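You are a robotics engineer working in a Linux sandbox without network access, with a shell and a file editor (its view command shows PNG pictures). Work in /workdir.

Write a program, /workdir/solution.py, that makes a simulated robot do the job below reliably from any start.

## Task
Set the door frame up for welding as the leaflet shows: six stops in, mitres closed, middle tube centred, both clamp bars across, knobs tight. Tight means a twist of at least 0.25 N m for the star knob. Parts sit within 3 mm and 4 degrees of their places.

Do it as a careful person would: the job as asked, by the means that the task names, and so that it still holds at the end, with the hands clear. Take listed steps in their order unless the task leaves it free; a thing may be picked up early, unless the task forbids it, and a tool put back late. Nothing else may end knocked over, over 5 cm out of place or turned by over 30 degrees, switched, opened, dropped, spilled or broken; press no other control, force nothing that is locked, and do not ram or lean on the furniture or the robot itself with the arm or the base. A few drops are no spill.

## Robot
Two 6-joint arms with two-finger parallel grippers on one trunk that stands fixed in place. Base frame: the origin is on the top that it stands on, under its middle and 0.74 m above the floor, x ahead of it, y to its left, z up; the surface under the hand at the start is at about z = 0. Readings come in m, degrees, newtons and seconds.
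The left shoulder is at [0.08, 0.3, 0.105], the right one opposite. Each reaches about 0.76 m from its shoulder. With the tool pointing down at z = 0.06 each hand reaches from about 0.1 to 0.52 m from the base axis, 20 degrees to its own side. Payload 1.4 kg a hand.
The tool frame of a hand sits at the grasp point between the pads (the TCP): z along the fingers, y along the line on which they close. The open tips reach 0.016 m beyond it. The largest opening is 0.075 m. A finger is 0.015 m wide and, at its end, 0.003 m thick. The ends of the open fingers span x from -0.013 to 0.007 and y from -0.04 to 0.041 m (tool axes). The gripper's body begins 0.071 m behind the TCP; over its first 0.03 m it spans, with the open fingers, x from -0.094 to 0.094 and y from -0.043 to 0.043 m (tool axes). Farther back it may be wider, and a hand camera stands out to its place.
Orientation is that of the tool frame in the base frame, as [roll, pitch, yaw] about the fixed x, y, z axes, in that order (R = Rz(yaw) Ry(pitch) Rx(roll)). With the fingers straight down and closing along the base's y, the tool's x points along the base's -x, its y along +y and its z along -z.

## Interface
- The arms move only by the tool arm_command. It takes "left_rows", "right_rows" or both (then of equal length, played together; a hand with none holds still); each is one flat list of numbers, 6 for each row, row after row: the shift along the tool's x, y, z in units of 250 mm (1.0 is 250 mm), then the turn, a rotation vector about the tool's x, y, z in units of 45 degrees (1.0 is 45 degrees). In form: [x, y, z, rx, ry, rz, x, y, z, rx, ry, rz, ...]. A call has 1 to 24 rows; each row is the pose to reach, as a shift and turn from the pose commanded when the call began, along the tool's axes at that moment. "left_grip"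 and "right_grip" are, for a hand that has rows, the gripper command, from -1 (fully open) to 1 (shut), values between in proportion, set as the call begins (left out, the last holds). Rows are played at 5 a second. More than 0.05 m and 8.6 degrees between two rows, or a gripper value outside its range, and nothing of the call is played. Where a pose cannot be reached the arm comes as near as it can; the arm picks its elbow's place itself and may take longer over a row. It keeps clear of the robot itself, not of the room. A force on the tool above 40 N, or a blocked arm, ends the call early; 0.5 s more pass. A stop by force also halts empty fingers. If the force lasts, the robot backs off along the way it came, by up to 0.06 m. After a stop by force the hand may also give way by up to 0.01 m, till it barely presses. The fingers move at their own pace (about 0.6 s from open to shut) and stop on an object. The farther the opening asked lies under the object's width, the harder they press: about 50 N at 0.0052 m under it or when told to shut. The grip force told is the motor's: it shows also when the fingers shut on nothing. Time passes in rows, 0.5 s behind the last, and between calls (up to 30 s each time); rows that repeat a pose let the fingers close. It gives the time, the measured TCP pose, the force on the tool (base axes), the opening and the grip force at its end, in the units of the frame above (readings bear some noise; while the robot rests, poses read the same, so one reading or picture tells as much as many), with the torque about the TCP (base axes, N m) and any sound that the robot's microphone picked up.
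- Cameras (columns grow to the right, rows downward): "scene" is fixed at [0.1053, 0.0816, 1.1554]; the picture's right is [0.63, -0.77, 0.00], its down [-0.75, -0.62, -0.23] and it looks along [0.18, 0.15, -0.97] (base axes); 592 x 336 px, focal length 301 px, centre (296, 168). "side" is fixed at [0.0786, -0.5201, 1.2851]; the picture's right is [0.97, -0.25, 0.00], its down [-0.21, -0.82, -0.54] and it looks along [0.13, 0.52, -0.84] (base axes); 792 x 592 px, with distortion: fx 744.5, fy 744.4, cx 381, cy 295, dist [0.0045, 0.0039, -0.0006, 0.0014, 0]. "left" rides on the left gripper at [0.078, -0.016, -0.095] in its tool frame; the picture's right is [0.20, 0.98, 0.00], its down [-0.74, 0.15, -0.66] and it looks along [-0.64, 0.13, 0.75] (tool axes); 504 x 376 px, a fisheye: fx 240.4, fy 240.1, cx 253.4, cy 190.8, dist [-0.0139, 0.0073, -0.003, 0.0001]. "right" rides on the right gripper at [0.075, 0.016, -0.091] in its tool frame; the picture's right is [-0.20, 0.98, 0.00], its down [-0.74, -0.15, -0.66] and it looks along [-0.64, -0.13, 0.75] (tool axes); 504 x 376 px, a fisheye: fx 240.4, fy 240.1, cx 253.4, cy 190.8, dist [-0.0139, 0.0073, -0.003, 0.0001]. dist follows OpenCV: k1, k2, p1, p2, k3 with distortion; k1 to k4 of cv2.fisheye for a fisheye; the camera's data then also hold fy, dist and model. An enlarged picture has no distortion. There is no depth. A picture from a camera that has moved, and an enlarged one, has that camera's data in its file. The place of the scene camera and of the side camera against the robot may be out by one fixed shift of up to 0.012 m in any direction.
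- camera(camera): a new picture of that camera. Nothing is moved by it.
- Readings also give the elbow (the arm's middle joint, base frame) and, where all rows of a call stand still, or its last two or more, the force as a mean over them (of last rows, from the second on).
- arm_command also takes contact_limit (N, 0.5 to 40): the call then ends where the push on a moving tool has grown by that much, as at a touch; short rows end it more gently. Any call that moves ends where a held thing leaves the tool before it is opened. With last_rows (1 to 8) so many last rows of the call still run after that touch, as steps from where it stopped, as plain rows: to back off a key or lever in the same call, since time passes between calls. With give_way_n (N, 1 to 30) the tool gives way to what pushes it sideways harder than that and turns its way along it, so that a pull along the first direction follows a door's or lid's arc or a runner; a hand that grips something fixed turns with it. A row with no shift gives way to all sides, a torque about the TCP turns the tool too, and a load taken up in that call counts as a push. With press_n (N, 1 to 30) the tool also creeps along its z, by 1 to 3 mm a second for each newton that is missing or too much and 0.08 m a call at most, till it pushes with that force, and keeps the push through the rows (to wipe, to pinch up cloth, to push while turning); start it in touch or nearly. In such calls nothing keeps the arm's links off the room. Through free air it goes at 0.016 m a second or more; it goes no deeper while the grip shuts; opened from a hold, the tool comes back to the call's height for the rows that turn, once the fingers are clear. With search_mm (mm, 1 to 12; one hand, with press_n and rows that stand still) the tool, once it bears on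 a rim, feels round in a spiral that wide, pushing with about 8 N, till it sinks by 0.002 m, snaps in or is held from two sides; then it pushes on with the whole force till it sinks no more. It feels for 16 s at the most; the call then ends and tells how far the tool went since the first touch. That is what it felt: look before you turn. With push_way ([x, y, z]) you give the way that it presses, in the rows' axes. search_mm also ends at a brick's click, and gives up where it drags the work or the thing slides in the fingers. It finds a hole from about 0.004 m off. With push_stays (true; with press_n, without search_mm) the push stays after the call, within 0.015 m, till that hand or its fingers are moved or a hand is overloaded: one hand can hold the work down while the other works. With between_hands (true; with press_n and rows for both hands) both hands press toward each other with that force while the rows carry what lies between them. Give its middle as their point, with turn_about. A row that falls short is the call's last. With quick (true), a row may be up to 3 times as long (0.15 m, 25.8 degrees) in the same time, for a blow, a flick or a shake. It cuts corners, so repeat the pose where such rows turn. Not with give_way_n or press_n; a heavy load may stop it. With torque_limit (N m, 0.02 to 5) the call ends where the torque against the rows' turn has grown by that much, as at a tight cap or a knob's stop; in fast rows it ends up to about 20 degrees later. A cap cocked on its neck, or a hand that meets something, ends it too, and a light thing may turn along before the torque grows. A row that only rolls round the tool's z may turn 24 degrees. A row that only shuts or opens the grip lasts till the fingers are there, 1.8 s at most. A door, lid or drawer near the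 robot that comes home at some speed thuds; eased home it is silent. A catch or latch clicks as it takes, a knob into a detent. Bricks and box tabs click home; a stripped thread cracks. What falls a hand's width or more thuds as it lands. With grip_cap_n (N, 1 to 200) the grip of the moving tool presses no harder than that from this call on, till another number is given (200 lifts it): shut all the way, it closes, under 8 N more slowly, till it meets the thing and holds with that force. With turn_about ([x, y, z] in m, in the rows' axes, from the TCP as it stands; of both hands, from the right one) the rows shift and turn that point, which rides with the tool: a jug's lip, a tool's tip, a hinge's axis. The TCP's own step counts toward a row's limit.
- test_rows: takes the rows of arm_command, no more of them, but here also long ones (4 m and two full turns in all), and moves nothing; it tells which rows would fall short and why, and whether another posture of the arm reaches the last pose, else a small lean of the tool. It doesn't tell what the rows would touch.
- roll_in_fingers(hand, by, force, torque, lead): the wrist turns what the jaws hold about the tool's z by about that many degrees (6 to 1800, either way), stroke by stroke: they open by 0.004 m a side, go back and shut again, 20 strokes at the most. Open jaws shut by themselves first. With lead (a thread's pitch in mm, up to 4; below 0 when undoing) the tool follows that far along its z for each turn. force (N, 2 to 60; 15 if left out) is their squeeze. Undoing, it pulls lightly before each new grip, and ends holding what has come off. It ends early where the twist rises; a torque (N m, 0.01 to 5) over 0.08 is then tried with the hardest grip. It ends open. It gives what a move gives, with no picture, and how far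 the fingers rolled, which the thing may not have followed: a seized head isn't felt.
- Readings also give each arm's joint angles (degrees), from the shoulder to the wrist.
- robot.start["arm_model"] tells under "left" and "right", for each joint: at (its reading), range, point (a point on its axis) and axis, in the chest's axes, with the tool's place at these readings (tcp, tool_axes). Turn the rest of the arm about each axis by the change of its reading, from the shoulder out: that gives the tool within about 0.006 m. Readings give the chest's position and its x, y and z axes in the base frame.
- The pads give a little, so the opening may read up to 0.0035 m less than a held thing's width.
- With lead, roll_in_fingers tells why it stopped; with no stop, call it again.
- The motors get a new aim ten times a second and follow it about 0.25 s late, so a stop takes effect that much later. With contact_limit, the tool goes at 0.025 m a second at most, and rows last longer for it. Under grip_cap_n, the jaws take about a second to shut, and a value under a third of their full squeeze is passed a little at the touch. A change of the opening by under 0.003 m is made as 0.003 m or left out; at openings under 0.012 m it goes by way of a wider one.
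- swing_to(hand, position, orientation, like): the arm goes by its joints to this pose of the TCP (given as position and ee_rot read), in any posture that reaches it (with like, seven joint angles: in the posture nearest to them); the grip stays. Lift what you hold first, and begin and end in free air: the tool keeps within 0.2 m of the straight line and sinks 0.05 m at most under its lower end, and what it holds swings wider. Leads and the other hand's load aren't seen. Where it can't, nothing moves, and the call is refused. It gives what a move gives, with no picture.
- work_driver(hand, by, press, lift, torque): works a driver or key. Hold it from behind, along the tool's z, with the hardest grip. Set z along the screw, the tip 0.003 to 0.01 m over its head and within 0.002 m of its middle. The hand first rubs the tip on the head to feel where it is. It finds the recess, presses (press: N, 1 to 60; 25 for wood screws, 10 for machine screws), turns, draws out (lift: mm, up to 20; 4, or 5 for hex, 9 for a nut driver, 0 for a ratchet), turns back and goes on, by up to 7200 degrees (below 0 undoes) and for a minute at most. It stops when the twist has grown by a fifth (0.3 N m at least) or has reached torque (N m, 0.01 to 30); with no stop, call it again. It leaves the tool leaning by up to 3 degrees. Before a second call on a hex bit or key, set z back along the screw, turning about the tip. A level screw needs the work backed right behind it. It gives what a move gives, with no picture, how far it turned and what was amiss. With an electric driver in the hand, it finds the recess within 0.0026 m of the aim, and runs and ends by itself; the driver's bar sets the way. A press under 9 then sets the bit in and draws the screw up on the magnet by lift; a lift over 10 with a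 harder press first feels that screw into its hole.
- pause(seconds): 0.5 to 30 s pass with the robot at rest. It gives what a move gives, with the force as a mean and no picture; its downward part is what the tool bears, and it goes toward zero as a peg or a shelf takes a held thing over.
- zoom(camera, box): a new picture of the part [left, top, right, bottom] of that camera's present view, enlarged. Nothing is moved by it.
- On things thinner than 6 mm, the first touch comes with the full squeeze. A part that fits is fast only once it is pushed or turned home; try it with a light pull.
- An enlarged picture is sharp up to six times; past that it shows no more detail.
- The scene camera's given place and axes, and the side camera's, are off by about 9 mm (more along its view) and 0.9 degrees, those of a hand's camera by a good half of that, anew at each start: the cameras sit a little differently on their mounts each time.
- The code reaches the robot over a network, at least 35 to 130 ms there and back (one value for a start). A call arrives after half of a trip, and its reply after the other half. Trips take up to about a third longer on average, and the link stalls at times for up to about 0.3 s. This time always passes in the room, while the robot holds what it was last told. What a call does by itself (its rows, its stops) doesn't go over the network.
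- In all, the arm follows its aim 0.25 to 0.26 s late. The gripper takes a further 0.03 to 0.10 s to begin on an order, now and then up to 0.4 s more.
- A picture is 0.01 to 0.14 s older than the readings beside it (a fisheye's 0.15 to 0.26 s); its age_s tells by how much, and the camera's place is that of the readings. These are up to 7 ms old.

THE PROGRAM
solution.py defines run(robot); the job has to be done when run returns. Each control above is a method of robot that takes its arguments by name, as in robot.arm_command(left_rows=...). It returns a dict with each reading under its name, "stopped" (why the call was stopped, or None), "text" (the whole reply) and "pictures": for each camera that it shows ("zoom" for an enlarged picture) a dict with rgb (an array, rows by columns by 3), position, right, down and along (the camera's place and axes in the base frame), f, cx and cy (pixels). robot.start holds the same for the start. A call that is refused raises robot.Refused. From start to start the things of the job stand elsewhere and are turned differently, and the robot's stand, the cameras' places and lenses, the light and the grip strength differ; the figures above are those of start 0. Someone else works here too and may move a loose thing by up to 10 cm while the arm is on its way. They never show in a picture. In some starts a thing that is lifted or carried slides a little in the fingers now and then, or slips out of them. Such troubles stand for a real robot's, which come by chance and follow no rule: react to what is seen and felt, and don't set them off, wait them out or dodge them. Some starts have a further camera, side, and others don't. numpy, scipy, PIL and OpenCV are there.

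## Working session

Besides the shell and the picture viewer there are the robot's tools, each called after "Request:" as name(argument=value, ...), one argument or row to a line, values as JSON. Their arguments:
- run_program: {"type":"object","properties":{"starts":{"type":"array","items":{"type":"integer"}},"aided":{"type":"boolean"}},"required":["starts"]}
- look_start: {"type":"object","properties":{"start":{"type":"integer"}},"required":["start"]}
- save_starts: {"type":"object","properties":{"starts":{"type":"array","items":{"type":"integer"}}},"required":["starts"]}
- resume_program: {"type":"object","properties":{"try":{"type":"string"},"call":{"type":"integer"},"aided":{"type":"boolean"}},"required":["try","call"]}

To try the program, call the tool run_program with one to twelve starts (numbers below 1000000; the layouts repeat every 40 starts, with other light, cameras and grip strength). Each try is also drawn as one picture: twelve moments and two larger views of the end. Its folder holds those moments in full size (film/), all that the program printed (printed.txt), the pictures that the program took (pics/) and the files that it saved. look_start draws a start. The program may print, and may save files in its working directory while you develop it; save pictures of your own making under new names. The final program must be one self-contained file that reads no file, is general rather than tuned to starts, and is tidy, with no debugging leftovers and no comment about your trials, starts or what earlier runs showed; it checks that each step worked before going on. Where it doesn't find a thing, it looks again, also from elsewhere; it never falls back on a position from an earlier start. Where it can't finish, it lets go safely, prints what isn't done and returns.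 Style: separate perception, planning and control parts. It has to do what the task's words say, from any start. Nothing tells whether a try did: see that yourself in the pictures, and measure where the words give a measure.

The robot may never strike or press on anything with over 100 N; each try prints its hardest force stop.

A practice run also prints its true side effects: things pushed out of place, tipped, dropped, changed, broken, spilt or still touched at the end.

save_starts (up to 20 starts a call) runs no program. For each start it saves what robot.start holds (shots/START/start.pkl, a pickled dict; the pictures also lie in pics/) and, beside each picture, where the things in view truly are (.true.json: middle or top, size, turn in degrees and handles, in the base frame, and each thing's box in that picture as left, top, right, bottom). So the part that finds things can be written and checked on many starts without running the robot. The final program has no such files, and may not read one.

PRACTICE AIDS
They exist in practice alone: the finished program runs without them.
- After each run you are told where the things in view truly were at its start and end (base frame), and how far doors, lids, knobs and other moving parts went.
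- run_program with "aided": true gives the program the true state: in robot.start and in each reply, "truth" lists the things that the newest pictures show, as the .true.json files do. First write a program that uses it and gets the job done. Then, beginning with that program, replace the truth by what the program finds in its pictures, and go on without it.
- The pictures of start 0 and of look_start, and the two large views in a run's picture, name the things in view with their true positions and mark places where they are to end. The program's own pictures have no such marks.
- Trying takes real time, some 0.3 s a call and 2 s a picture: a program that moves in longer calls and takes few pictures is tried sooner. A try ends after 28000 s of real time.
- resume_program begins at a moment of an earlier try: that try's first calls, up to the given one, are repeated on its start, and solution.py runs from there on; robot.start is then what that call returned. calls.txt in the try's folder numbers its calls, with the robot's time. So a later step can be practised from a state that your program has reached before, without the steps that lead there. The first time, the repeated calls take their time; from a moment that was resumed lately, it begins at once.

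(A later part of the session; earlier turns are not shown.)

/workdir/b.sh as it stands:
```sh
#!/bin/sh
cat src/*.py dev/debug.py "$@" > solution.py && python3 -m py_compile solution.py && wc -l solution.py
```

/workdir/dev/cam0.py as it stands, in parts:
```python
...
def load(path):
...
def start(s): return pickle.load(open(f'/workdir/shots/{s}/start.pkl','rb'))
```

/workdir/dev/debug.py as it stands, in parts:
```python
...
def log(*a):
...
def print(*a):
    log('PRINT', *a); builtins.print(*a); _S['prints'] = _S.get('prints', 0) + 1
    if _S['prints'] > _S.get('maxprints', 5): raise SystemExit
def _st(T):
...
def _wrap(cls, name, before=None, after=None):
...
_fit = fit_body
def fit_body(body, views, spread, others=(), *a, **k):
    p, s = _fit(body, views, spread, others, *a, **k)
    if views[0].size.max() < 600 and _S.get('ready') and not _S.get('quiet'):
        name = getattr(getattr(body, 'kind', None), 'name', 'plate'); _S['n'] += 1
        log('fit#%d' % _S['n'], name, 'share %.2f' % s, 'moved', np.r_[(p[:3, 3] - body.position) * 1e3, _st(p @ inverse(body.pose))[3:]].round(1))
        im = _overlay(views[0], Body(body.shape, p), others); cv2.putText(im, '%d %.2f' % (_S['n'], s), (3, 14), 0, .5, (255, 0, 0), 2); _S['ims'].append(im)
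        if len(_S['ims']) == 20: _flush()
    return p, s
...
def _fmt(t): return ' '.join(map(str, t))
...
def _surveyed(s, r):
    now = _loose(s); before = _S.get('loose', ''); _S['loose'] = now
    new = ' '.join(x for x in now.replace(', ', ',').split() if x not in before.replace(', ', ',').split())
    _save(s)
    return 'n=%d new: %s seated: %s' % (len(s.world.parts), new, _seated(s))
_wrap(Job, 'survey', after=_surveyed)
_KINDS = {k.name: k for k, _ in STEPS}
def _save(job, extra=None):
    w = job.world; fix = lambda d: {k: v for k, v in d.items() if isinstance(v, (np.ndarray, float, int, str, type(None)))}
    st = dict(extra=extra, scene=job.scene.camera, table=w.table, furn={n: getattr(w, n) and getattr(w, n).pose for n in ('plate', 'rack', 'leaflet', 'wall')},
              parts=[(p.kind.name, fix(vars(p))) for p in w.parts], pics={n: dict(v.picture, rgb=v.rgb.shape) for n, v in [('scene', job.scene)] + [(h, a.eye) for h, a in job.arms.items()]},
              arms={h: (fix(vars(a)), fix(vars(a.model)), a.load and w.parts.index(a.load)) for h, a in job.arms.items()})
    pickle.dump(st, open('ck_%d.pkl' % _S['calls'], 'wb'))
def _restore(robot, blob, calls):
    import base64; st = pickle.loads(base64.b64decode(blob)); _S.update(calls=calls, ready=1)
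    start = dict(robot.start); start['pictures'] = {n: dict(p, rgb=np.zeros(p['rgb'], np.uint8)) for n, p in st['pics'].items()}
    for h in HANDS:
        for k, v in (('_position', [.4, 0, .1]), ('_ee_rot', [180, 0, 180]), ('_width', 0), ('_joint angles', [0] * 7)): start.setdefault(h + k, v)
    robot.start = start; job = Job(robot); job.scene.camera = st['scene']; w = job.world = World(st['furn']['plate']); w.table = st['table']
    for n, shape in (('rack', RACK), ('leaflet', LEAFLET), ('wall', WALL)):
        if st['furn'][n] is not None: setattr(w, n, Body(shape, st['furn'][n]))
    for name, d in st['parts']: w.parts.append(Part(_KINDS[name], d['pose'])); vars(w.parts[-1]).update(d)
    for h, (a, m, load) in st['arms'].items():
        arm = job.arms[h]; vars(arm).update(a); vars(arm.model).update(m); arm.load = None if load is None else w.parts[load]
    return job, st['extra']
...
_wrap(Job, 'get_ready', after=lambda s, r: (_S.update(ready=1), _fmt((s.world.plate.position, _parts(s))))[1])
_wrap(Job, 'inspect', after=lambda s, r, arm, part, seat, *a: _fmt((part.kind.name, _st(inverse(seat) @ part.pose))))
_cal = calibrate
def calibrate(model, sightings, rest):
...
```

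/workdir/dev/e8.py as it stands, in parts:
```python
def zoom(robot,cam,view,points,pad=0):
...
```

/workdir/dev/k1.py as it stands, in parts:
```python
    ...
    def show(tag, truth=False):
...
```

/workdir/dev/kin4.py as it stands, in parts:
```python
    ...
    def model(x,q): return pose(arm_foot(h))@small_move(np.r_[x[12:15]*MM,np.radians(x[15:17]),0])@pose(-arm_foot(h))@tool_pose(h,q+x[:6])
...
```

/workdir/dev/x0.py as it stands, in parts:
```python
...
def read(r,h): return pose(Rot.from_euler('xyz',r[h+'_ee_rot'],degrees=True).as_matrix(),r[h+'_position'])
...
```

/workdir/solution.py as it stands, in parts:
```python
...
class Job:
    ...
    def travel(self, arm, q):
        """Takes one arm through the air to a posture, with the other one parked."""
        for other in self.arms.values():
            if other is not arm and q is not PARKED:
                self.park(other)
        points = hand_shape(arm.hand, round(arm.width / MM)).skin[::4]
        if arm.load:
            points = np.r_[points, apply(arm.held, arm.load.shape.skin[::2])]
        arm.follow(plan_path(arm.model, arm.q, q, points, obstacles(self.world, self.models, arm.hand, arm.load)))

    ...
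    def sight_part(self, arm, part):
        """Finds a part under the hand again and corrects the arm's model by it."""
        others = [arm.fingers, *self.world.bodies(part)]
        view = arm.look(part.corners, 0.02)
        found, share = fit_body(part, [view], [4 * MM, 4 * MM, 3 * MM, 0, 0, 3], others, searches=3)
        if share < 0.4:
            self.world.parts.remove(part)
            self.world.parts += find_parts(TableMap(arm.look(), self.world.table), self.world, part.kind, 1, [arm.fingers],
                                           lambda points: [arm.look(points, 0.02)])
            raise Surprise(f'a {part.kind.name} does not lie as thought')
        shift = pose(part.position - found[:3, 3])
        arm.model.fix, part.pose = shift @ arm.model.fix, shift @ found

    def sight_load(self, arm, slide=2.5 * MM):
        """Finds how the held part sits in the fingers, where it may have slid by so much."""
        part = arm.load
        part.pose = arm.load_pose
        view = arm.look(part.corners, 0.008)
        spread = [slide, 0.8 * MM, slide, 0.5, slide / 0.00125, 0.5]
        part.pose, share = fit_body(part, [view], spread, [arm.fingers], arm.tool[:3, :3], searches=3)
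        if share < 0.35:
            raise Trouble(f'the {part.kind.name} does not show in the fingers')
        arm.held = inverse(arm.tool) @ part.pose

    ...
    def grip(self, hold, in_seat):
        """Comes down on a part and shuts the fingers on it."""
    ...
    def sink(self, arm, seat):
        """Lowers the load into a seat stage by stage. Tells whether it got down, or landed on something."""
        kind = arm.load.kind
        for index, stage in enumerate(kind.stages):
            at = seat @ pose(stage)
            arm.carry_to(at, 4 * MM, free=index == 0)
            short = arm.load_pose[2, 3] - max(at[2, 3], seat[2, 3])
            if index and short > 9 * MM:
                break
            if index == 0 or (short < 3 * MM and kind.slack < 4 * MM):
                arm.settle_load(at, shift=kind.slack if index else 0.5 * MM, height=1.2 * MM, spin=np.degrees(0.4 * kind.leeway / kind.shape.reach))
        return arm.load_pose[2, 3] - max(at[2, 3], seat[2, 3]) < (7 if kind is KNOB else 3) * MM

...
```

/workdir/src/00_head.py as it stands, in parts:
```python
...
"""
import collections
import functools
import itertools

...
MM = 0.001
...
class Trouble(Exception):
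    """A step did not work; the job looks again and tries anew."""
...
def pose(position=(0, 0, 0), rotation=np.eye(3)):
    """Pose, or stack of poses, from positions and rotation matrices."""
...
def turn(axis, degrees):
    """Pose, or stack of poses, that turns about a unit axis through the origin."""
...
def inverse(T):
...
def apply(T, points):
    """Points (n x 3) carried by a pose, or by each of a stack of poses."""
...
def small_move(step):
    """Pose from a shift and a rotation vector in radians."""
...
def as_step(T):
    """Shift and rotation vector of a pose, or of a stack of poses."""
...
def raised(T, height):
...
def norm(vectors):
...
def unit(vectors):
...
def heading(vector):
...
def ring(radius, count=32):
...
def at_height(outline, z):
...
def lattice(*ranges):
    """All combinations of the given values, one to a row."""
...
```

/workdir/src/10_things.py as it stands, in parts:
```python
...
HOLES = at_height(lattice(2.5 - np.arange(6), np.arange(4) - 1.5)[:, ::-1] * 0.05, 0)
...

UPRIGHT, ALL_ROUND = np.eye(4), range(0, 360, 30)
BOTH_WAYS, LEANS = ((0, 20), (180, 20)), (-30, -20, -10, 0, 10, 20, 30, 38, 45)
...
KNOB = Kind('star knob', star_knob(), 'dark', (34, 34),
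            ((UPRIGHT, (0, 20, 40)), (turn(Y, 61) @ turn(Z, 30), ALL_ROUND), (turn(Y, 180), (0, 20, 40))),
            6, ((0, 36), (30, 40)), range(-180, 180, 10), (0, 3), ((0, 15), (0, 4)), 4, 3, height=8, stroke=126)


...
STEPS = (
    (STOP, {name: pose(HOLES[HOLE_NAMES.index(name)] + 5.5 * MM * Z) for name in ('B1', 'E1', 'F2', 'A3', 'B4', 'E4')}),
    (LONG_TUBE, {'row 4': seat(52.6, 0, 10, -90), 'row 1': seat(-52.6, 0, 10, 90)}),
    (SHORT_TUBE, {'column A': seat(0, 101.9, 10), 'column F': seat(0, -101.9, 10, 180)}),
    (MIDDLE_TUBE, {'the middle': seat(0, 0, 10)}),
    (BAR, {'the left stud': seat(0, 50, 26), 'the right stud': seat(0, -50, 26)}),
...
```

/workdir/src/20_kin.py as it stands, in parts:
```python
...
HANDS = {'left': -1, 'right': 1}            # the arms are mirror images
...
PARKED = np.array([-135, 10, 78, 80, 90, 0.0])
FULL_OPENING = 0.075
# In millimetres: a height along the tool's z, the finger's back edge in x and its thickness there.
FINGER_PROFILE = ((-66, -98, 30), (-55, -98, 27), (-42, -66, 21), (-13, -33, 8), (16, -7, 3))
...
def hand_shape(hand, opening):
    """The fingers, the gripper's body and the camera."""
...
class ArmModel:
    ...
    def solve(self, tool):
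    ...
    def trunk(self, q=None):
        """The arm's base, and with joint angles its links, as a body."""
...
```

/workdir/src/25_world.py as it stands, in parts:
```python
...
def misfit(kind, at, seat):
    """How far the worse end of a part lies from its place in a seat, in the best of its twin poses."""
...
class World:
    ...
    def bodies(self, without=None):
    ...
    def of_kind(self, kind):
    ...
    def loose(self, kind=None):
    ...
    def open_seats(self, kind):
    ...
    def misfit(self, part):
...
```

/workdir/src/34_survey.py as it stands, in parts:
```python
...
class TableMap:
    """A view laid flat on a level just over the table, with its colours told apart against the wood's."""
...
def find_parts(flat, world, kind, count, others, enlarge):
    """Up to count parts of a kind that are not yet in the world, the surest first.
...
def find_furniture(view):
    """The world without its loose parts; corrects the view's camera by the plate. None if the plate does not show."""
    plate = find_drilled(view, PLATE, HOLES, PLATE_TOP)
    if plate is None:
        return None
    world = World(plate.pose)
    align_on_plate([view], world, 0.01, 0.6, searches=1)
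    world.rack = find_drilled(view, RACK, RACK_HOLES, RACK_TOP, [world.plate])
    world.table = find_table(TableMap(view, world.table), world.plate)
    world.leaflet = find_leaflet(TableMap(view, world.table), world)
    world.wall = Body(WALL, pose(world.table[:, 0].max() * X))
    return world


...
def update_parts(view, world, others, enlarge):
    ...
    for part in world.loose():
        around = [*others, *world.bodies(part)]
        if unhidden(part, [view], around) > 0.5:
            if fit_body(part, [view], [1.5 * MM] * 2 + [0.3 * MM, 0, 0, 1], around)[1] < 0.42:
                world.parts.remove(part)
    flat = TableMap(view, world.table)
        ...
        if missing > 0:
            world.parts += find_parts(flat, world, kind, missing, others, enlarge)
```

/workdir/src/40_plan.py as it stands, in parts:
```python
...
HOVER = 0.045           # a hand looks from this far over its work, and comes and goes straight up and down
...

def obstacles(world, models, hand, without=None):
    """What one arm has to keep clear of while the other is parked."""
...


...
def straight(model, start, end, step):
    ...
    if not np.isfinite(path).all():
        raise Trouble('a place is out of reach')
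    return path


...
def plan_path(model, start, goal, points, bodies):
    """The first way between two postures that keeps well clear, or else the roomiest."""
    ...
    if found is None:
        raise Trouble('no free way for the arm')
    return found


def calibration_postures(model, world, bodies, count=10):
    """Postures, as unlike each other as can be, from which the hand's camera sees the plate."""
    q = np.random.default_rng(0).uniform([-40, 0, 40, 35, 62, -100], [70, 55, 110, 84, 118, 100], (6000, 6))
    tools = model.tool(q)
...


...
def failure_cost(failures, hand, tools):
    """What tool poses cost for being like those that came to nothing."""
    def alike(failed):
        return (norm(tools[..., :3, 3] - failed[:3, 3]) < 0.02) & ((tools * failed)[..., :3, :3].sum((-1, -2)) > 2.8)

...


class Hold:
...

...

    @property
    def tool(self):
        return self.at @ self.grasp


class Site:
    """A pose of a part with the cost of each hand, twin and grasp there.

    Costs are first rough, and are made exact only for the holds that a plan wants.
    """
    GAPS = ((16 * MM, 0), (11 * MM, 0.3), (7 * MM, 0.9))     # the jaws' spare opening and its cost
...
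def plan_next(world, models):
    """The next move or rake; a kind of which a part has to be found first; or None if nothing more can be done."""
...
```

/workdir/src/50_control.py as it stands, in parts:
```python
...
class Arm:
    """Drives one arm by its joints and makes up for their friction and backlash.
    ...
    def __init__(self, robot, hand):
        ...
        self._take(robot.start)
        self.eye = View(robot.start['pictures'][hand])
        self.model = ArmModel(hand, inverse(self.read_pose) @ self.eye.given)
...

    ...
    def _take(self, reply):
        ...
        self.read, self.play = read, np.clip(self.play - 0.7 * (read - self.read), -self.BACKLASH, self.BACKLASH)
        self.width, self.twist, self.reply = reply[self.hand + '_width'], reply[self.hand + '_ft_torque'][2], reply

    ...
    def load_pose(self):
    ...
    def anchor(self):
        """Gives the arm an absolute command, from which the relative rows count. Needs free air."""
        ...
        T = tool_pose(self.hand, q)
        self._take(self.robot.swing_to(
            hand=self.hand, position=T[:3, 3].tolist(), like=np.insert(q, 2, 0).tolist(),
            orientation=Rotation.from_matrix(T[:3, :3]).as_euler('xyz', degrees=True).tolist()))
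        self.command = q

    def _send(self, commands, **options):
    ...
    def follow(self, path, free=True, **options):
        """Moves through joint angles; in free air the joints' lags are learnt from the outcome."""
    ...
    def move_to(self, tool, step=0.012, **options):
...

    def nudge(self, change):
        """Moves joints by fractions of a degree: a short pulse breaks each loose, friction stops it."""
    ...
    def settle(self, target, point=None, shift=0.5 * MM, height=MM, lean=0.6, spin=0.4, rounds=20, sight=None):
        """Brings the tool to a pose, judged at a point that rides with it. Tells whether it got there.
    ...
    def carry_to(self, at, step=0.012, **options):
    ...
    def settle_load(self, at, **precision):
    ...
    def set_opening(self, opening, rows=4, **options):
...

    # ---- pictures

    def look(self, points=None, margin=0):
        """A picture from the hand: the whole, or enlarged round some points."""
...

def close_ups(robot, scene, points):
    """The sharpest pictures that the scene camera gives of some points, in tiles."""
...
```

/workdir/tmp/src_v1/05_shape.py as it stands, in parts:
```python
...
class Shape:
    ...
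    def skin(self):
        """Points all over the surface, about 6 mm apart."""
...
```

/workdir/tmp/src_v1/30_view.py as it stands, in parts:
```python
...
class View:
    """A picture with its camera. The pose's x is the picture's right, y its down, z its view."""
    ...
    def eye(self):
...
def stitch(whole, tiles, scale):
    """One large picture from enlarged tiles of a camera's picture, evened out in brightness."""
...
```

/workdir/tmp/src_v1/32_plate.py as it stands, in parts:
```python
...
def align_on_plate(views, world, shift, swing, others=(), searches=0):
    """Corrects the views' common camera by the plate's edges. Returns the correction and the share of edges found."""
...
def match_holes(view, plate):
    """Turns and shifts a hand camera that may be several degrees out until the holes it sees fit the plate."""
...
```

```bash
cd /workdir && cat > src/60_job.py <<'EOF'
# ======================================================================================
# The job
# ======================================================================================

class Job:
    """Sets the frame up step by step; after each move, good or bad, it looks again and goes on from what it sees."""

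    def __init__(self, robot):
        self.robot, self.world, self.camera = robot, None, None
        self.arms = {hand: Arm(robot, hand) for hand in HANDS}
        self.models = {hand: arm.model for hand, arm in self.arms.items()}

    # ---- getting about

    def travel(self, arm, q):
        """Takes one arm through the air to a posture, with the other one parked."""
        for other in self.arms.values():
            if other is not arm and q is not PARKED:
                self.park(other)
        points = hand_shape(arm.hand, round(arm.width / MM)).skin[::4]
        if arm.load:
            points = np.r_[points, apply(arm.held, arm.load.shape.skin[::2])]
        arm.model.fix = np.eye(4)
        arm.follow(plan_path(arm.model, arm.q, q, points, obstacles(self.world, self.models, arm.hand, arm.load)))

    def hover_over(self, arm, tool):
        arm.model.fix = np.eye(4)
        q = arm.model.solve(raised(tool, HOVER))
        if not np.isfinite(q).all():
            raise Trouble('a place is out of reach')
        self.travel(arm, q)

    def park(self, arm):
        if not arm.parked:
            self.travel(arm, PARKED)
            arm.anchor()

    # ---- looking

    def get_ready(self):
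        """Folds the arms away, finds the plate and what stands round it, and calibrates both arms on the plate."""
        rest = {hand: arm.q for hand, arm in self.arms.items()}
        for arm in self.arms.values():
            arm.anchor()
            arm.follow([np.r_[arm.q[0], PARKED[1:]], PARKED])
        for name in ('scene', 'scene', 'side'):
            if self.world is None and name in self.robot.start['pictures']:
                self.camera = FixedCamera(self.robot, name)
                view = self.camera.overview()
                self.world, self.camera.eye.camera = find_furniture(view), view.camera
        if self.world is None:
            raise Trouble('the plate was not found')
        for hand, arm in self.arms.items():
            self.calibrate(arm, rest[hand])

    def calibrate(self, arm, rest):
        world, sightings = self.world, []
        for attempt in range(3):
            for q in calibration_postures(arm.model, world, obstacles(world, self.models, arm.hand), attempt):
                self.travel(arm, q)
                view = arm.look(apply(world.plate.pose, HOLES), 0.015)
                if match_holes(view, world.plate.pose) and align_on_plate([view], world, 3 * MM, 1)[1] > 0.4:
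                    sightings.append((arm.q, view.camera))
            if len(sightings) >= 7 and calibrate(arm.model, sightings, rest) < 1:
                return
        raise Trouble(f'the {arm.hand} hand does not see the plate well enough')

    def survey(self):
        for arm in self.arms.values():
            self.park(arm)
        trunks = [model.trunk(PARKED) for model in self.models.values()]
        update_parts(self.camera.overview(), self.world, trunks, self.camera.close_ups)

    def search(self, kind):
        """Looks over the table with the hands' cameras for a part that the fixed camera does not show."""
        world = self.world
        for arm, posture in itertools.product(self.arms.values(), SEARCH_POSTURES):
            try:
                self.travel(arm, posture)
            except NoWay:
                continue
            others = [arm.fingers, *(model.trunk(self.arms[hand].q) for hand, model in self.models.items())]
            flat = TableMap(arm.look(), world.table)
            world.parts += find_parts(flat, world, kind, 1, others, lambda points: [arm.look(points, 0.02)])
            if world.loose(kind):
                return
        raise Trouble(f'a {kind.name} was not found')

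    def sight_plate(self, arm, near):
        """Corrects the arm's model by what its camera sees of the plate round a pose."""
        view = arm.look(near[:3, 3] + at_height(ring(0.085, 8), 0))
        if arm.load:
            arm.load.pose = arm.load_pose
        fix, share = align_on_plate([view], self.world, 2.5 * MM, 0.5, [arm.fingers], searches=1)
        if share < 0.35:
            raise Trouble('the plate does not show')
        arm.model.fix = fix @ arm.model.fix

    def sight_part(self, arm, part):
        """Finds a part under the hand again and corrects the arm's model by it."""
        others = [arm.fingers, *self.world.bodies(part)]
        view = arm.look(part.corners, 0.02)
        found, share = fit_body(part, [view], [4 * MM, 4 * MM, 3 * MM, 0, 0, 3], others, searches=3)
        if share < 0.4:
            self.world.parts.remove(part)
            self.world.empty_places.append(part.position)
            raise Trouble(f'a {part.kind.name} is not where it was seen')
        shift = pose(part.position - found[:3, 3])
        arm.model.fix, part.pose = shift @ arm.model.fix, shift @ found

    def sight_load(self, arm):
        """Finds how the held part sits in the fingers, where it may have slid."""
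        part = arm.load
        part.pose = arm.load_pose
        view, fits = arm.look(part.corners, 0.012), []
        for slide, swing in ((2.5 * MM, 2), (6 * MM, 8)):
            spread = [slide, 0.8 * MM, slide, 0.5, swing, 0.5]
            fits.append(fit_body(part, [view], spread, [arm.fingers], arm.tool[:3, :3], searches=3))
            if fits[0][1] > 0.55:
                break
        part.pose, share = max(fits, key=lambda fit: fit[1])
        if share < 0.35:
            raise Trouble(f'the {part.kind.name} does not show in the fingers')
        arm.held = inverse(arm.tool) @ part.pose

    # ---- picking up and putting down

    def come_down(self, arm, tool, slack):
        for height in (0.022, 0):
            arm.move_to(raised(tool, height))
            arm.settle(raised(tool, height), shift=slack, height=1.5 * MM + height, lean=1.2, spin=1, rounds=8)

    def pick_up(self, arm, hold):
        part = hold.site.part
        twin = inverse(part.pose) @ hold.at
        arm.set_opening(hold.opening, rows=1)
        self.hover_over(arm, hold.tool)
        self.sight_part(arm, part)
        part.pose = part.pose @ twin
        self.come_down(arm, part.pose @ hold.grasp, (hold.opening - hold.width) / 8)
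        arm.grip(part, hold)

    def put_down(self, arm, hold):
        """Sets the load down on the table from the hover over it."""
        arm.carry_to(raised(hold.at, 0.01))
        arm.settle_load(raised(hold.at, 0.01), shift=3 * MM, height=2 * MM, lean=1.2, spin=2, rounds=3)
        arm.carry_to(raised(hold.at, -4 * MM), 3 * MM, free=False)
        arm.release(hold.opening, hold.at)

    def carry(self, start, goal):
        """Takes a part to the table or into a seat; if that fails, back to where it came from."""
        arm = self.arms[start.hand]
        self.pick_up(arm, start)
        try:
            arm.rise()
            self.hover_over(arm, goal.tool)
            if goal.site.seat:
                self.lower_into(arm, goal)
            else:
                self.sight_load(arm)
                self.put_down(arm, goal)
        except Trouble:
            self.world.failures.append((goal.hand, goal.tool))
            if arm.holding:
                self.hover_over(arm, start.tool)
                self.put_down(arm, start)
            raise

    def rake(self, rake):
        """Pulls a part along the table with the shut fingers."""
        arm, shift = self.arms[rake.hand], (rake.end - rake.start)[:3, 3]
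        arm.set_opening(0)
        self.hover_over(arm, rake.start)
        self.sight_part(arm, rake.part)
        self.come_down(arm, rake.start, 2 * MM)
        arm.move_to(rake.end, 6 * MM, free=False)
        arm.move_to(pose(4 * MM * (Z - unit(shift))) @ rake.end, free=False)
        self.world.parts.remove(rake.part)

    # ---- seating

    def guide(self, arm, at, slack):
        """Settles the load at a pose over the plate by sight."""
        spin = np.degrees(0.4 * arm.load.kind.leeway / arm.load.shape.reach)
        arm.settle_load(at, shift=slack, height=1.2 * MM, spin=spin, sight=lambda: self.sight_plate(arm, at))

    def sink(self, arm, seat):
        """Lowers the load into a seat stage by stage. Tells whether it got down, or landed on something."""
        kind = arm.load.kind
        for index, stage in enumerate(kind.stages):
            at = seat @ pose(stage)
            arm.carry_to(at, 4 * MM, free=index == 0)
            short = arm.load_pose[2, 3] - max(at[2, 3], seat[2, 3])
            if index and short > 9 * MM:
                break
            if index == 0 or (short < 3 * MM and kind.slack < 4 * MM):
                self.guide(arm, at, kind.slack if index else 0.5 * MM)
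        return arm.load_pose[2, 3] - max(at[2, 3], seat[2, 3]) < (6 if kind is KNOB else 3) * MM

    def lower_into(self, arm, hold):
        """Brings the load from the hover into its seat, trying a little to the sides if it lands on something."""
        name = arm.load.kind.name
        for x, y in ((0, 0), (0, 0), (1.3, 0), (-1.3, 0), (0, 1.3), (0, -1.3), (2.6, 0), (-2.6, 0)):
            self.sight_load(arm)
            if (abs(as_step(arm.held @ hold.grasp)) > [0.015, 1, 0.007, 1, 0.2, 1]).any():
                raise Trouble(f'a {name} has slid too far in the fingers')
            self.sight_plate(arm, hold.at)
            if self.sink(arm, hold.at @ pose([x * MM, y * MM, 0])):
                return
            arm.carry_to(raised(hold.at, HOVER))
        raise Trouble(f'a {name} does not go into its place')

    def grip_in_seat(self, start, goal):
        """Grips a part that lies about in its seat; the shutting fingers set it right sideways."""
        arm, part = self.arms[start.hand], start.site.part
        arm.set_opening(start.opening, rows=1)
        self.hover_over(arm, start.tool)
        self.sight_plate(arm, goal.at)
        self.come_down(arm, start.tool, (start.opening - start.width) / 8)
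        part.pose = goal.at @ pose((inverse(goal.at) @ start.at)[0, 3] * X)
        arm.settle(part.pose @ start.grasp, shift=0.8 * MM, height=1.5 * MM, spin=0.3, sight=lambda: self.sight_plate(arm, goal.at))
        arm.grip(part, start)

    def stroke(self, arm, axis, tool):
        """Turns the knob on by one stroke from a tool pose. Tells whether it is tight."""
        while True:
            try:
                arm.circle(axis, tool, KNOB_STROKE, free=False, torque_limit=0.55)
                stopped = False
            except Stopped:
                stopped = True
            if stopped or arm.twist > 0.3:
                arm.circle(axis, tool, arm.angle_about(axis, tool) + KNOB_PROBE, free=False)
                if arm.twist > 0.5:
                    return True
            if not stopped or arm.angle_about(axis, tool) > KNOB_STROKE - KNOB_PROBE:
                return False

    def screw_on(self, arm, hold):
        """Winds the knob in the fingers down its stud, stroke by stroke, until it is tight."""
        knob, tool = arm.load, raised(hold.at @ inverse(arm.held), 5 * MM * (not arm.load.seat))
        knob.seat = hold.site.seat
        for _ in range(28):
            if self.stroke(arm, hold.at, tool):
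                self.world.tight.add(knob.seat)
                return
            arm.release(KNOB_OPENING, hold.at)
            tool = hold.tool
            arm.circle(hold.at, tool, 0, step=7)
            arm.settle(tool, shift=1.5 * MM, height=1.5 * MM, lean=1, spin=3, rounds=4)
            arm.grip(knob, hold)
        knob.seat = None
        raise Trouble('a knob does not get tight')

    def move(self, start, goal):
        """Takes a part from one place to the next, or sets it right where it is."""
        arm, part, seat = self.arms[start.hand], start.site.part, goal.site.seat
        step = as_step(inverse(start.tool) @ goal.tool)
        if seat and part.kind is KNOB and part.seat:
            goal.site.part = part
            self.grip_in_seat(goal, goal)
        elif seat and norm(step[:3]) < 7 * MM and norm(step[3:]) < 0.12:
            self.grip_in_seat(start, goal)
            self.guide(arm, goal.at @ pose(part.kind.stages[-1]), part.kind.slack)
        else:
            part.seat = None
            self.carry(start, goal)
        if seat:
            if part.kind is KNOB:
                self.screw_on(arm, goal)
            arm.release(goal.opening, goal.at)
            part.seat = seat
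            self.world.settings[part.kind, seat] += 1

    # ---- the whole

    def let_go(self):
        """Sets down what a hand still holds, opens it and lifts it clear."""
        for arm in self.arms.values():
            if arm.parked:
                continue
            with contextlib.suppress(Trouble):
                if arm.holding:
                    lowest = apply(arm.load_pose, arm.load.shape.corners)[:, 2].min()
                    for _ in range(int(lowest / 0.006) + 1):
                        aim = raised(arm.tool, -0.009)
                        arm.move_to(aim, free=False)
                        if arm.tool[2, 3] - aim[2, 3] > 0.006:
                            break
            with contextlib.suppress(Trouble):
                if arm.holding:
                    arm.release(arm.width + 0.014, arm.load_pose)
                arm.load = None
                arm.rise()

    def step(self):
        """Looks, and does the next thing. Tells whether there was one."""
        self.survey()
        action = plan_next(self.world, self.models)
        if isinstance(action, Kind):
            self.search(action)
        elif action:
            first = (action.hand, action.start) if isinstance(action, Rake) else (action[0].hand, action[0].tool)
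            self.world.failures.append(first)
            self.rake(action) if isinstance(action, Rake) else self.move(*action)
            self.world.failures.pop()
            self.arms[first[0]].rise()
        return bool(action)

    def work(self):
        troubles = collections.Counter()
        for _ in range(120):
            try:
                if not self.step():
                    break
            except Trouble as trouble:
                print(f'Looking again: {trouble}.')
                self.let_go()
                troubles[str(trouble)] += 1
                if troubles[str(trouble)] >= (2 if 'not found' in str(trouble) else 8):
                    break
        for arm in self.arms.values():
            with contextlib.suppress(Trouble):
                self.park(arm)


def what_is_left(world):
    """What is not done, in words."""
    left = []
    for kind, _ in STEPS:
        left += [f'no {kind.name} at {name}' for name in world.open_seats(kind)]
        for part in world.of_kind(kind):
            if part.seat and kind is KNOB and part.seat not in world.tight:
                left.append(f'the knob on {part.seat} is not tight')
            elif part.seat and kind is not KNOB and world.misfit(part) > 3 * MM:
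                left.append(f'the {kind.name} at {part.seat} is out of place')
    return left


def run(robot):
    job = Job(robot)
    try:
        job.get_ready()
    except Trouble as trouble:
        print(f'Nothing is done: {trouble}.')
        return
    job.work()
    left = what_is_left(job.world)
    print('Not done: ' + '; '.join(left) + '.' if left else 'The door frame is set up.')
EOF
python3 - <<'EOF'
p='src/00_head.py'; s=open(p).read()
s=s.replace("import collections\n","import collections\nimport contextlib\n")
open(p,'w').write(s)
p='src/25_world.py'; s=open(p).read()
s=s.replace("came to nothing\n","came to nothing\n        self.empty_places = []                  # where a hand did not find the part that it came for\n")
open(p,'w').write(s)
p='src/10_things.py'; s=open(p).read()
s=s.replace("height=8, stroke=126)","height=8,\n            stroke=KNOB_STROKE + KNOB_PROBE)")
s=s.replace("UPRIGHT, ALL_ROUND =","KNOB_STROKE, KNOB_PROBE = 120, 6    # degrees of one stroke, and of the further turn that feels whether it is tight\nKNOB_OPENING = 0.054                # the jaws turn back round the star at this opening\nUPRIGHT, ALL_ROUND =")
open(p,'w').write(s)
p='src/20_kin.py'; s=open(p).read()
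s=s.replace("FULL_OPENING = 0.075\n","SEARCH_POSTURES = lattice(range(-90, 121, 30), [5, -20], [0], [86], [90], [0]) + np.tile([[0, 0, 85, 0, 0, 0], [0, 0, 115, 0, 0, 0]], (8, 1))\nFULL_OPENING = 0.075\n").replace(
 "SEARCH_POSTURES = lattice(range(-90, 121, 30), [5, -20], [0], [86], [90], [0]) + np.tile([[0, 0, 85, 0, 0, 0], [0, 0, 115, 0, 0, 0]], (8, 1))",
 "SEARCH_POSTURES = np.array([[azimuth, shoulder, 92 - shoulder, 86, 90, 0.0]\n                            for shoulder, way in ((10, 1), (-25, -1)) for azimuth in range(-90, 121, 30)[::way]])")
open(p,'w').write(s)
p='src/34_survey.py'; s=open(p).read()
s=s.replace('''            if fit_body(part, [view], [1.5 * MM] * 2 + [0.3 * MM, 0, 0, 1], around)[1] < 0.42:
''','''            part.pose, share = fit_body(part, [view], [1.5 * MM, 1.5 * MM, 0, 0, 0, 1.5], around)
            if share < 0.42:
''')
s=s.replace('''            world.parts += find_parts(flat, world, kind, missing, others, enlarge)
''','''            world.parts += [part for part in find_parts(flat, world, kind, missing, others, enlarge)
                            if sum(norm(part.position - place) < 0.01 for place in world.empty_places) < 2]
''')
open(p,'w').write(s)
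p='src/40_plan.py'; s=open(p).read()
s=s.replace("def obstacles(",'''class NoWay(Trouble):
    """An arm cannot get to a posture."""


def obstacles(''',1).replace("raise Trouble('no free way for the arm')","raise NoWay('no free way for the arm')")
s=s.replace("def calibration_postures(model, world, bodies, count=10):","def calibration_postures(model, world, bodies, seed, count=10):").replace("q = np.random.default_rng(0).uniform([-40","q = np.random.default_rng(seed).uniform([-40")
open(p,'w').write(s)
p='src/50_control.py'; s=open(p).read()
s=s.replace('''self.width, self.twist, self.reply = reply[self.hand + '_width'], reply[self.hand + '_ft_torque'][2], reply''',
'''self.width, self.twist, self.reply = reply[self.hand + '_width'], abs(reply[self.hand + '_ft_torque'][2]), reply''')
s=s.replace('''    @property
    def fingers(self):''','''    @property
    def holding(self):
        return self.load is not None and self.width > 0.008

    @property
    def parked(self):
        return abs(self.q - PARKED).max() < 4

    @property
    def fingers(self):''')
s=s.replace('''        self._take(self.robot.swing_to(
            hand=self.hand, position=T[:3, 3].tolist(), like=np.insert(q, 2, 0).tolist(),
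            orientation=Rotation.from_matrix(T[:3, :3]).as_euler('xyz', degrees=True).tolist()))
        self.command = q
''','''        with contextlib.suppress(self.robot.Refused):
            self._take(self.robot.swing_to(
                hand=self.hand, position=T[:3, 3].tolist(), like=np.insert(q, 2, 0).tolist(),
                orientation=Rotation.from_matrix(T[:3, :3]).as_euler('xyz', degrees=True).tolist()))
            self.command = q
''')
s=s.replace('''    def nudge(self''','''    def rise(self):
        """Goes straight up to the hover, as far as the arm reaches."""
        path = self.model.solve(raised(self.tool, np.linspace(0, HOVER, 5)[1:]))
        self.follow(path[np.isfinite(path).all(1)])

    def angle_about(self, axis, tool):
        """How far the tool has gone clockwise from a pose about the z of another."""
        return -heading((inverse(axis) @ self.tool @ inverse(tool) @ axis)[:3, 0])

    def circle(self, axis, tool, angle, step=4, **options):
        """Goes round the z of one pose until the tool stands clockwise by an angle from another."""
        now = self.angle_about(axis, tool)
        angles = np.linspace(now, angle, int(abs(angle - now) / step) + 2)[1:]
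        path = self.model.solve(axis @ turn(Z, -angles) @ inverse(axis) @ tool)
        if not np.isfinite(path).all():
            raise Trouble('a place is out of reach')
        self.follow(path, **options)

    def nudge(self''')
s=s.replace('''    # ---- pictures
''','''    def grip(self, part, hold):
        """Shuts the fingers on a part, which they centre and turn to lie along them."""
        self.set_opening(0)
        self.load = part
        off = as_step(inverse(self.tool) @ part.pose @ hold.grasp)
        self.held = small_move(off * [1, 0, 1, 0, 1, 0]) @ inverse(hold.grasp)
        if abs(self.width + 1.5 * MM - hold.width) > 6 * MM:
            self.release(hold.opening, part.pose)
            raise Trouble(f'the fingers missed a {part.kind.name}')

    def release(self, opening, at):
        self.load.pose, self.load = at, None
        self.set_opening(opening)

    # ---- pictures
''')
a=s.index("def close_ups")
s=s[:a]+'''class FixedCamera:
    """Takes enlarged pictures with a camera that overlooks the table."""

    def __init__(self, robot, name):
        self.robot, self.name, self.eye = robot, name, View(robot.start['pictures'][name])

    def _zoom(self, corner, size):
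        return self.robot.zoom(camera=self.name, box=np.r_[corner, corner + size].tolist())['pictures']['zoom']

    def overview(self, tiles=3):
        """A sharp picture of all that it sees."""
        whole, size = self.robot.camera(camera=self.name)['pictures'][self.name], self.eye.size / tiles
        pictures = [self._zoom(corner * size, size) for corner in lattice(range(tiles), range(tiles))]
        return View(stitch(whole, pictures, tiles), self.eye.camera)

    def close_ups(self, points):
        """The sharpest pictures that it gives of some points, in tiles."""
        pixels, size = self.eye.pixels(points), self.eye.size / 6
        counts = np.minimum(np.ceil(np.ptp(pixels, axis=0) / size), 6).astype(int)
        first = np.clip((pixels.min(0) + pixels.max(0) - counts * size) / 2, 0, self.eye.size - counts * size)
        return [View(self._zoom(first + corner * size, size), self.eye.camera) for corner in lattice(*map(range, counts))]


'''
open(p,'w').write(s)

p='dev/debug.py'; s=open(p).read()
s=s.replace("scene=job.scene.camera","scene=job.camera.eye.camera, settings={(k.name, n): v for (k, n), v in w.settings.items()}, more=dict(tight=w.tight, failures=w.failures, empty_places=w.empty_places)").replace("('scene', job.scene)","('scene', job.camera.eye)")
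s=s.replace("job.scene.camera = st['scene'];","job.camera = FixedCamera(robot, 'scene'); job.camera.eye.camera = st['scene'];")
s=s.replace("    for n, shape in (('rack'","    vars(w).update(st['more']); w.settings.update({(_KINDS[k], n): v for (k, n), v in st['settings'].items()})\n    for n, shape in (('rack'")
s=s.replace("('_width', 0),","('_width', 0), ('_ft_torque', [0, 0, 0]),")
s=s.replace('''_wrap(Job, 'inspect', after=lambda s, r, arm, part, seat, *a: _fmt((part.kind.name, _st(inverse(seat) @ part.pose))))
''','''_wrap(Job, 'stroke', after=lambda s, r, arm, axis, tool: _fmt((r, 'angle %.0f twist %.2f w %.1f' % (arm.angle_about(axis, tool), arm.twist, arm.width * 1e3))))
_wrap(Job, 'rake', before=lambda s, r: _fmt((r.hand, r.part.kind.name, (r.start[:3, 3] * 1e3).round(), (r.end[:3, 3] * 1e3).round())))
_wrap(Job, 'grip_in_seat', before=lambda *a: '')
_wrap(Job, 'search', before=lambda s, k: k.name)
_co = TableMap.colour_of
def _colour_of(self, part, *a):
    c = _co(self, part, *a); _S.setdefault('seatc', []).append('%s%.0f/%.0f' % (part.kind.name[0], 100 * _S['share'], 100 * c)); return c
TableMap.colour_of = _colour_of
_up = update_parts
def update_parts(*a):
    _S.update(quiet=1, seatc=[]); _up(*a); _S['quiet'] = 0; log('seats', *_S['seatc'])
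''')
s=s.replace("    p, s = _fit(body, views, spread, others, *a, **k)\n","    p, s = _fit(body, views, spread, others, *a, **k); _S['share'] = s\n")
s=s.replace("_S.get('maxprints', 5)","_S.get('maxprints', 12)")
s=s.replace("    _save(s)\n","    _save(s)\n")
open(p,'w').write(s)
EOF
./b.sh && cat > ls.sh <<'EOF'
#!/bin/sh
# condensed log: ls.sh RUNDIR
grep -E " move | rake |PRINT|sink ->|survey|STOPPED|SOUND|END|calibrate|Error|search|stroke -> True|grip_in_seat|File" $1/log.txt | sed -E 's/ q \[[^]]*\]//g; s/new:.*seated://; s/ +/ /g; s/lean/L/g; s/ gap 16//g; s/None at//g' | cut -c1-${2:-170}
EOF
chmod +x ls.sh
```

```text
2148 solution.py
```

Request:
run_program(
  starts=[6],
)

```text
start 6: the program ran to its end; ended at 2079 s after 1473 calls; force stops 0; side effects: none; picture: runs/024_start6/film.png
truly, at the start (base frame, m): round stop middle [0.157, -0.466, 0.021], turned -7.0 degrees; round stop middle [0.47, -0.377, 0.021], turned 72.0 degrees; round stop middle [0.223, -0.438, 0.021], turned 83.0 degrees; round stop middle [0.179, -0.198, 0.021], turned -134.0 degrees; round stop middle [0.205, -0.321, 0.021], turned -50.0 degrees; round stop middle [0.373, -0.548, 0.021], turned -31.0 degrees; long frame tube middle [0.549, 0.126, 0.01], turned -5.0 degrees; long frame tube middle [0.399, 0.05, 0.01], turned -92.0 degrees; short frame tube middle [0.338, 0.01, 0.01], turned -87.0 degrees; short frame tube middle [0.169, 0.019, 0.01], turned 96.0 degrees; middle tube middle [0.286, 0.132, 0.01], turned 61.0 degrees; clamp bar middle [0.43, -0.494, 0.006], turned -88.0 degrees; clamp bar middle [0.587, -0.5, 0.006], turned 162.0 degrees; star knob middle [0.349, -0.666, 0.015], turned -21.0 degrees; star knob middle [0.538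, -0.698, 0.015], turned 89.0 degrees
truly, at the end (base frame, m): round stop middle [0.275, -0.325, 0.03], turned 143.0 degrees; round stop middle [0.425, -0.175, 0.03], turned 72.0 degrees; round stop middle [0.275, -0.175, 0.03], turned 37.0 degrees; round stop middle [0.425, -0.325, 0.03], turned -60.0 degrees; round stop middle [0.375, -0.125, 0.03], turned -21.0 degrees; round stop middle [0.325, -0.375, 0.03], turned -79.0 degrees; long frame tube middle [0.297, -0.25, 0.034], turned -90.0 degrees; long frame tube middle [0.403, -0.25, 0.034], turned 90.0 degrees; short frame tube middle [0.351, -0.147, 0.034], turned 180.0 degrees; short frame tube middle [0.351, -0.353, 0.034], turned 0.0 degrees; middle tube middle [0.351, -0.25, 0.034], turned 0.0 degrees; clamp bar middle [0.35, -0.201, 0.05], turned -90.0 degrees; clamp bar middle [0.35, -0.3, 0.05], turned 89.0 degrees; star knob middle [0.35, -0.2, 0.07], turned 48.0 degrees; star knob middle [0.35, -0.3, 0.07], turned -30.0 degrees
Looking again: a stop is not where it was seen.
The door frame is set up.
```

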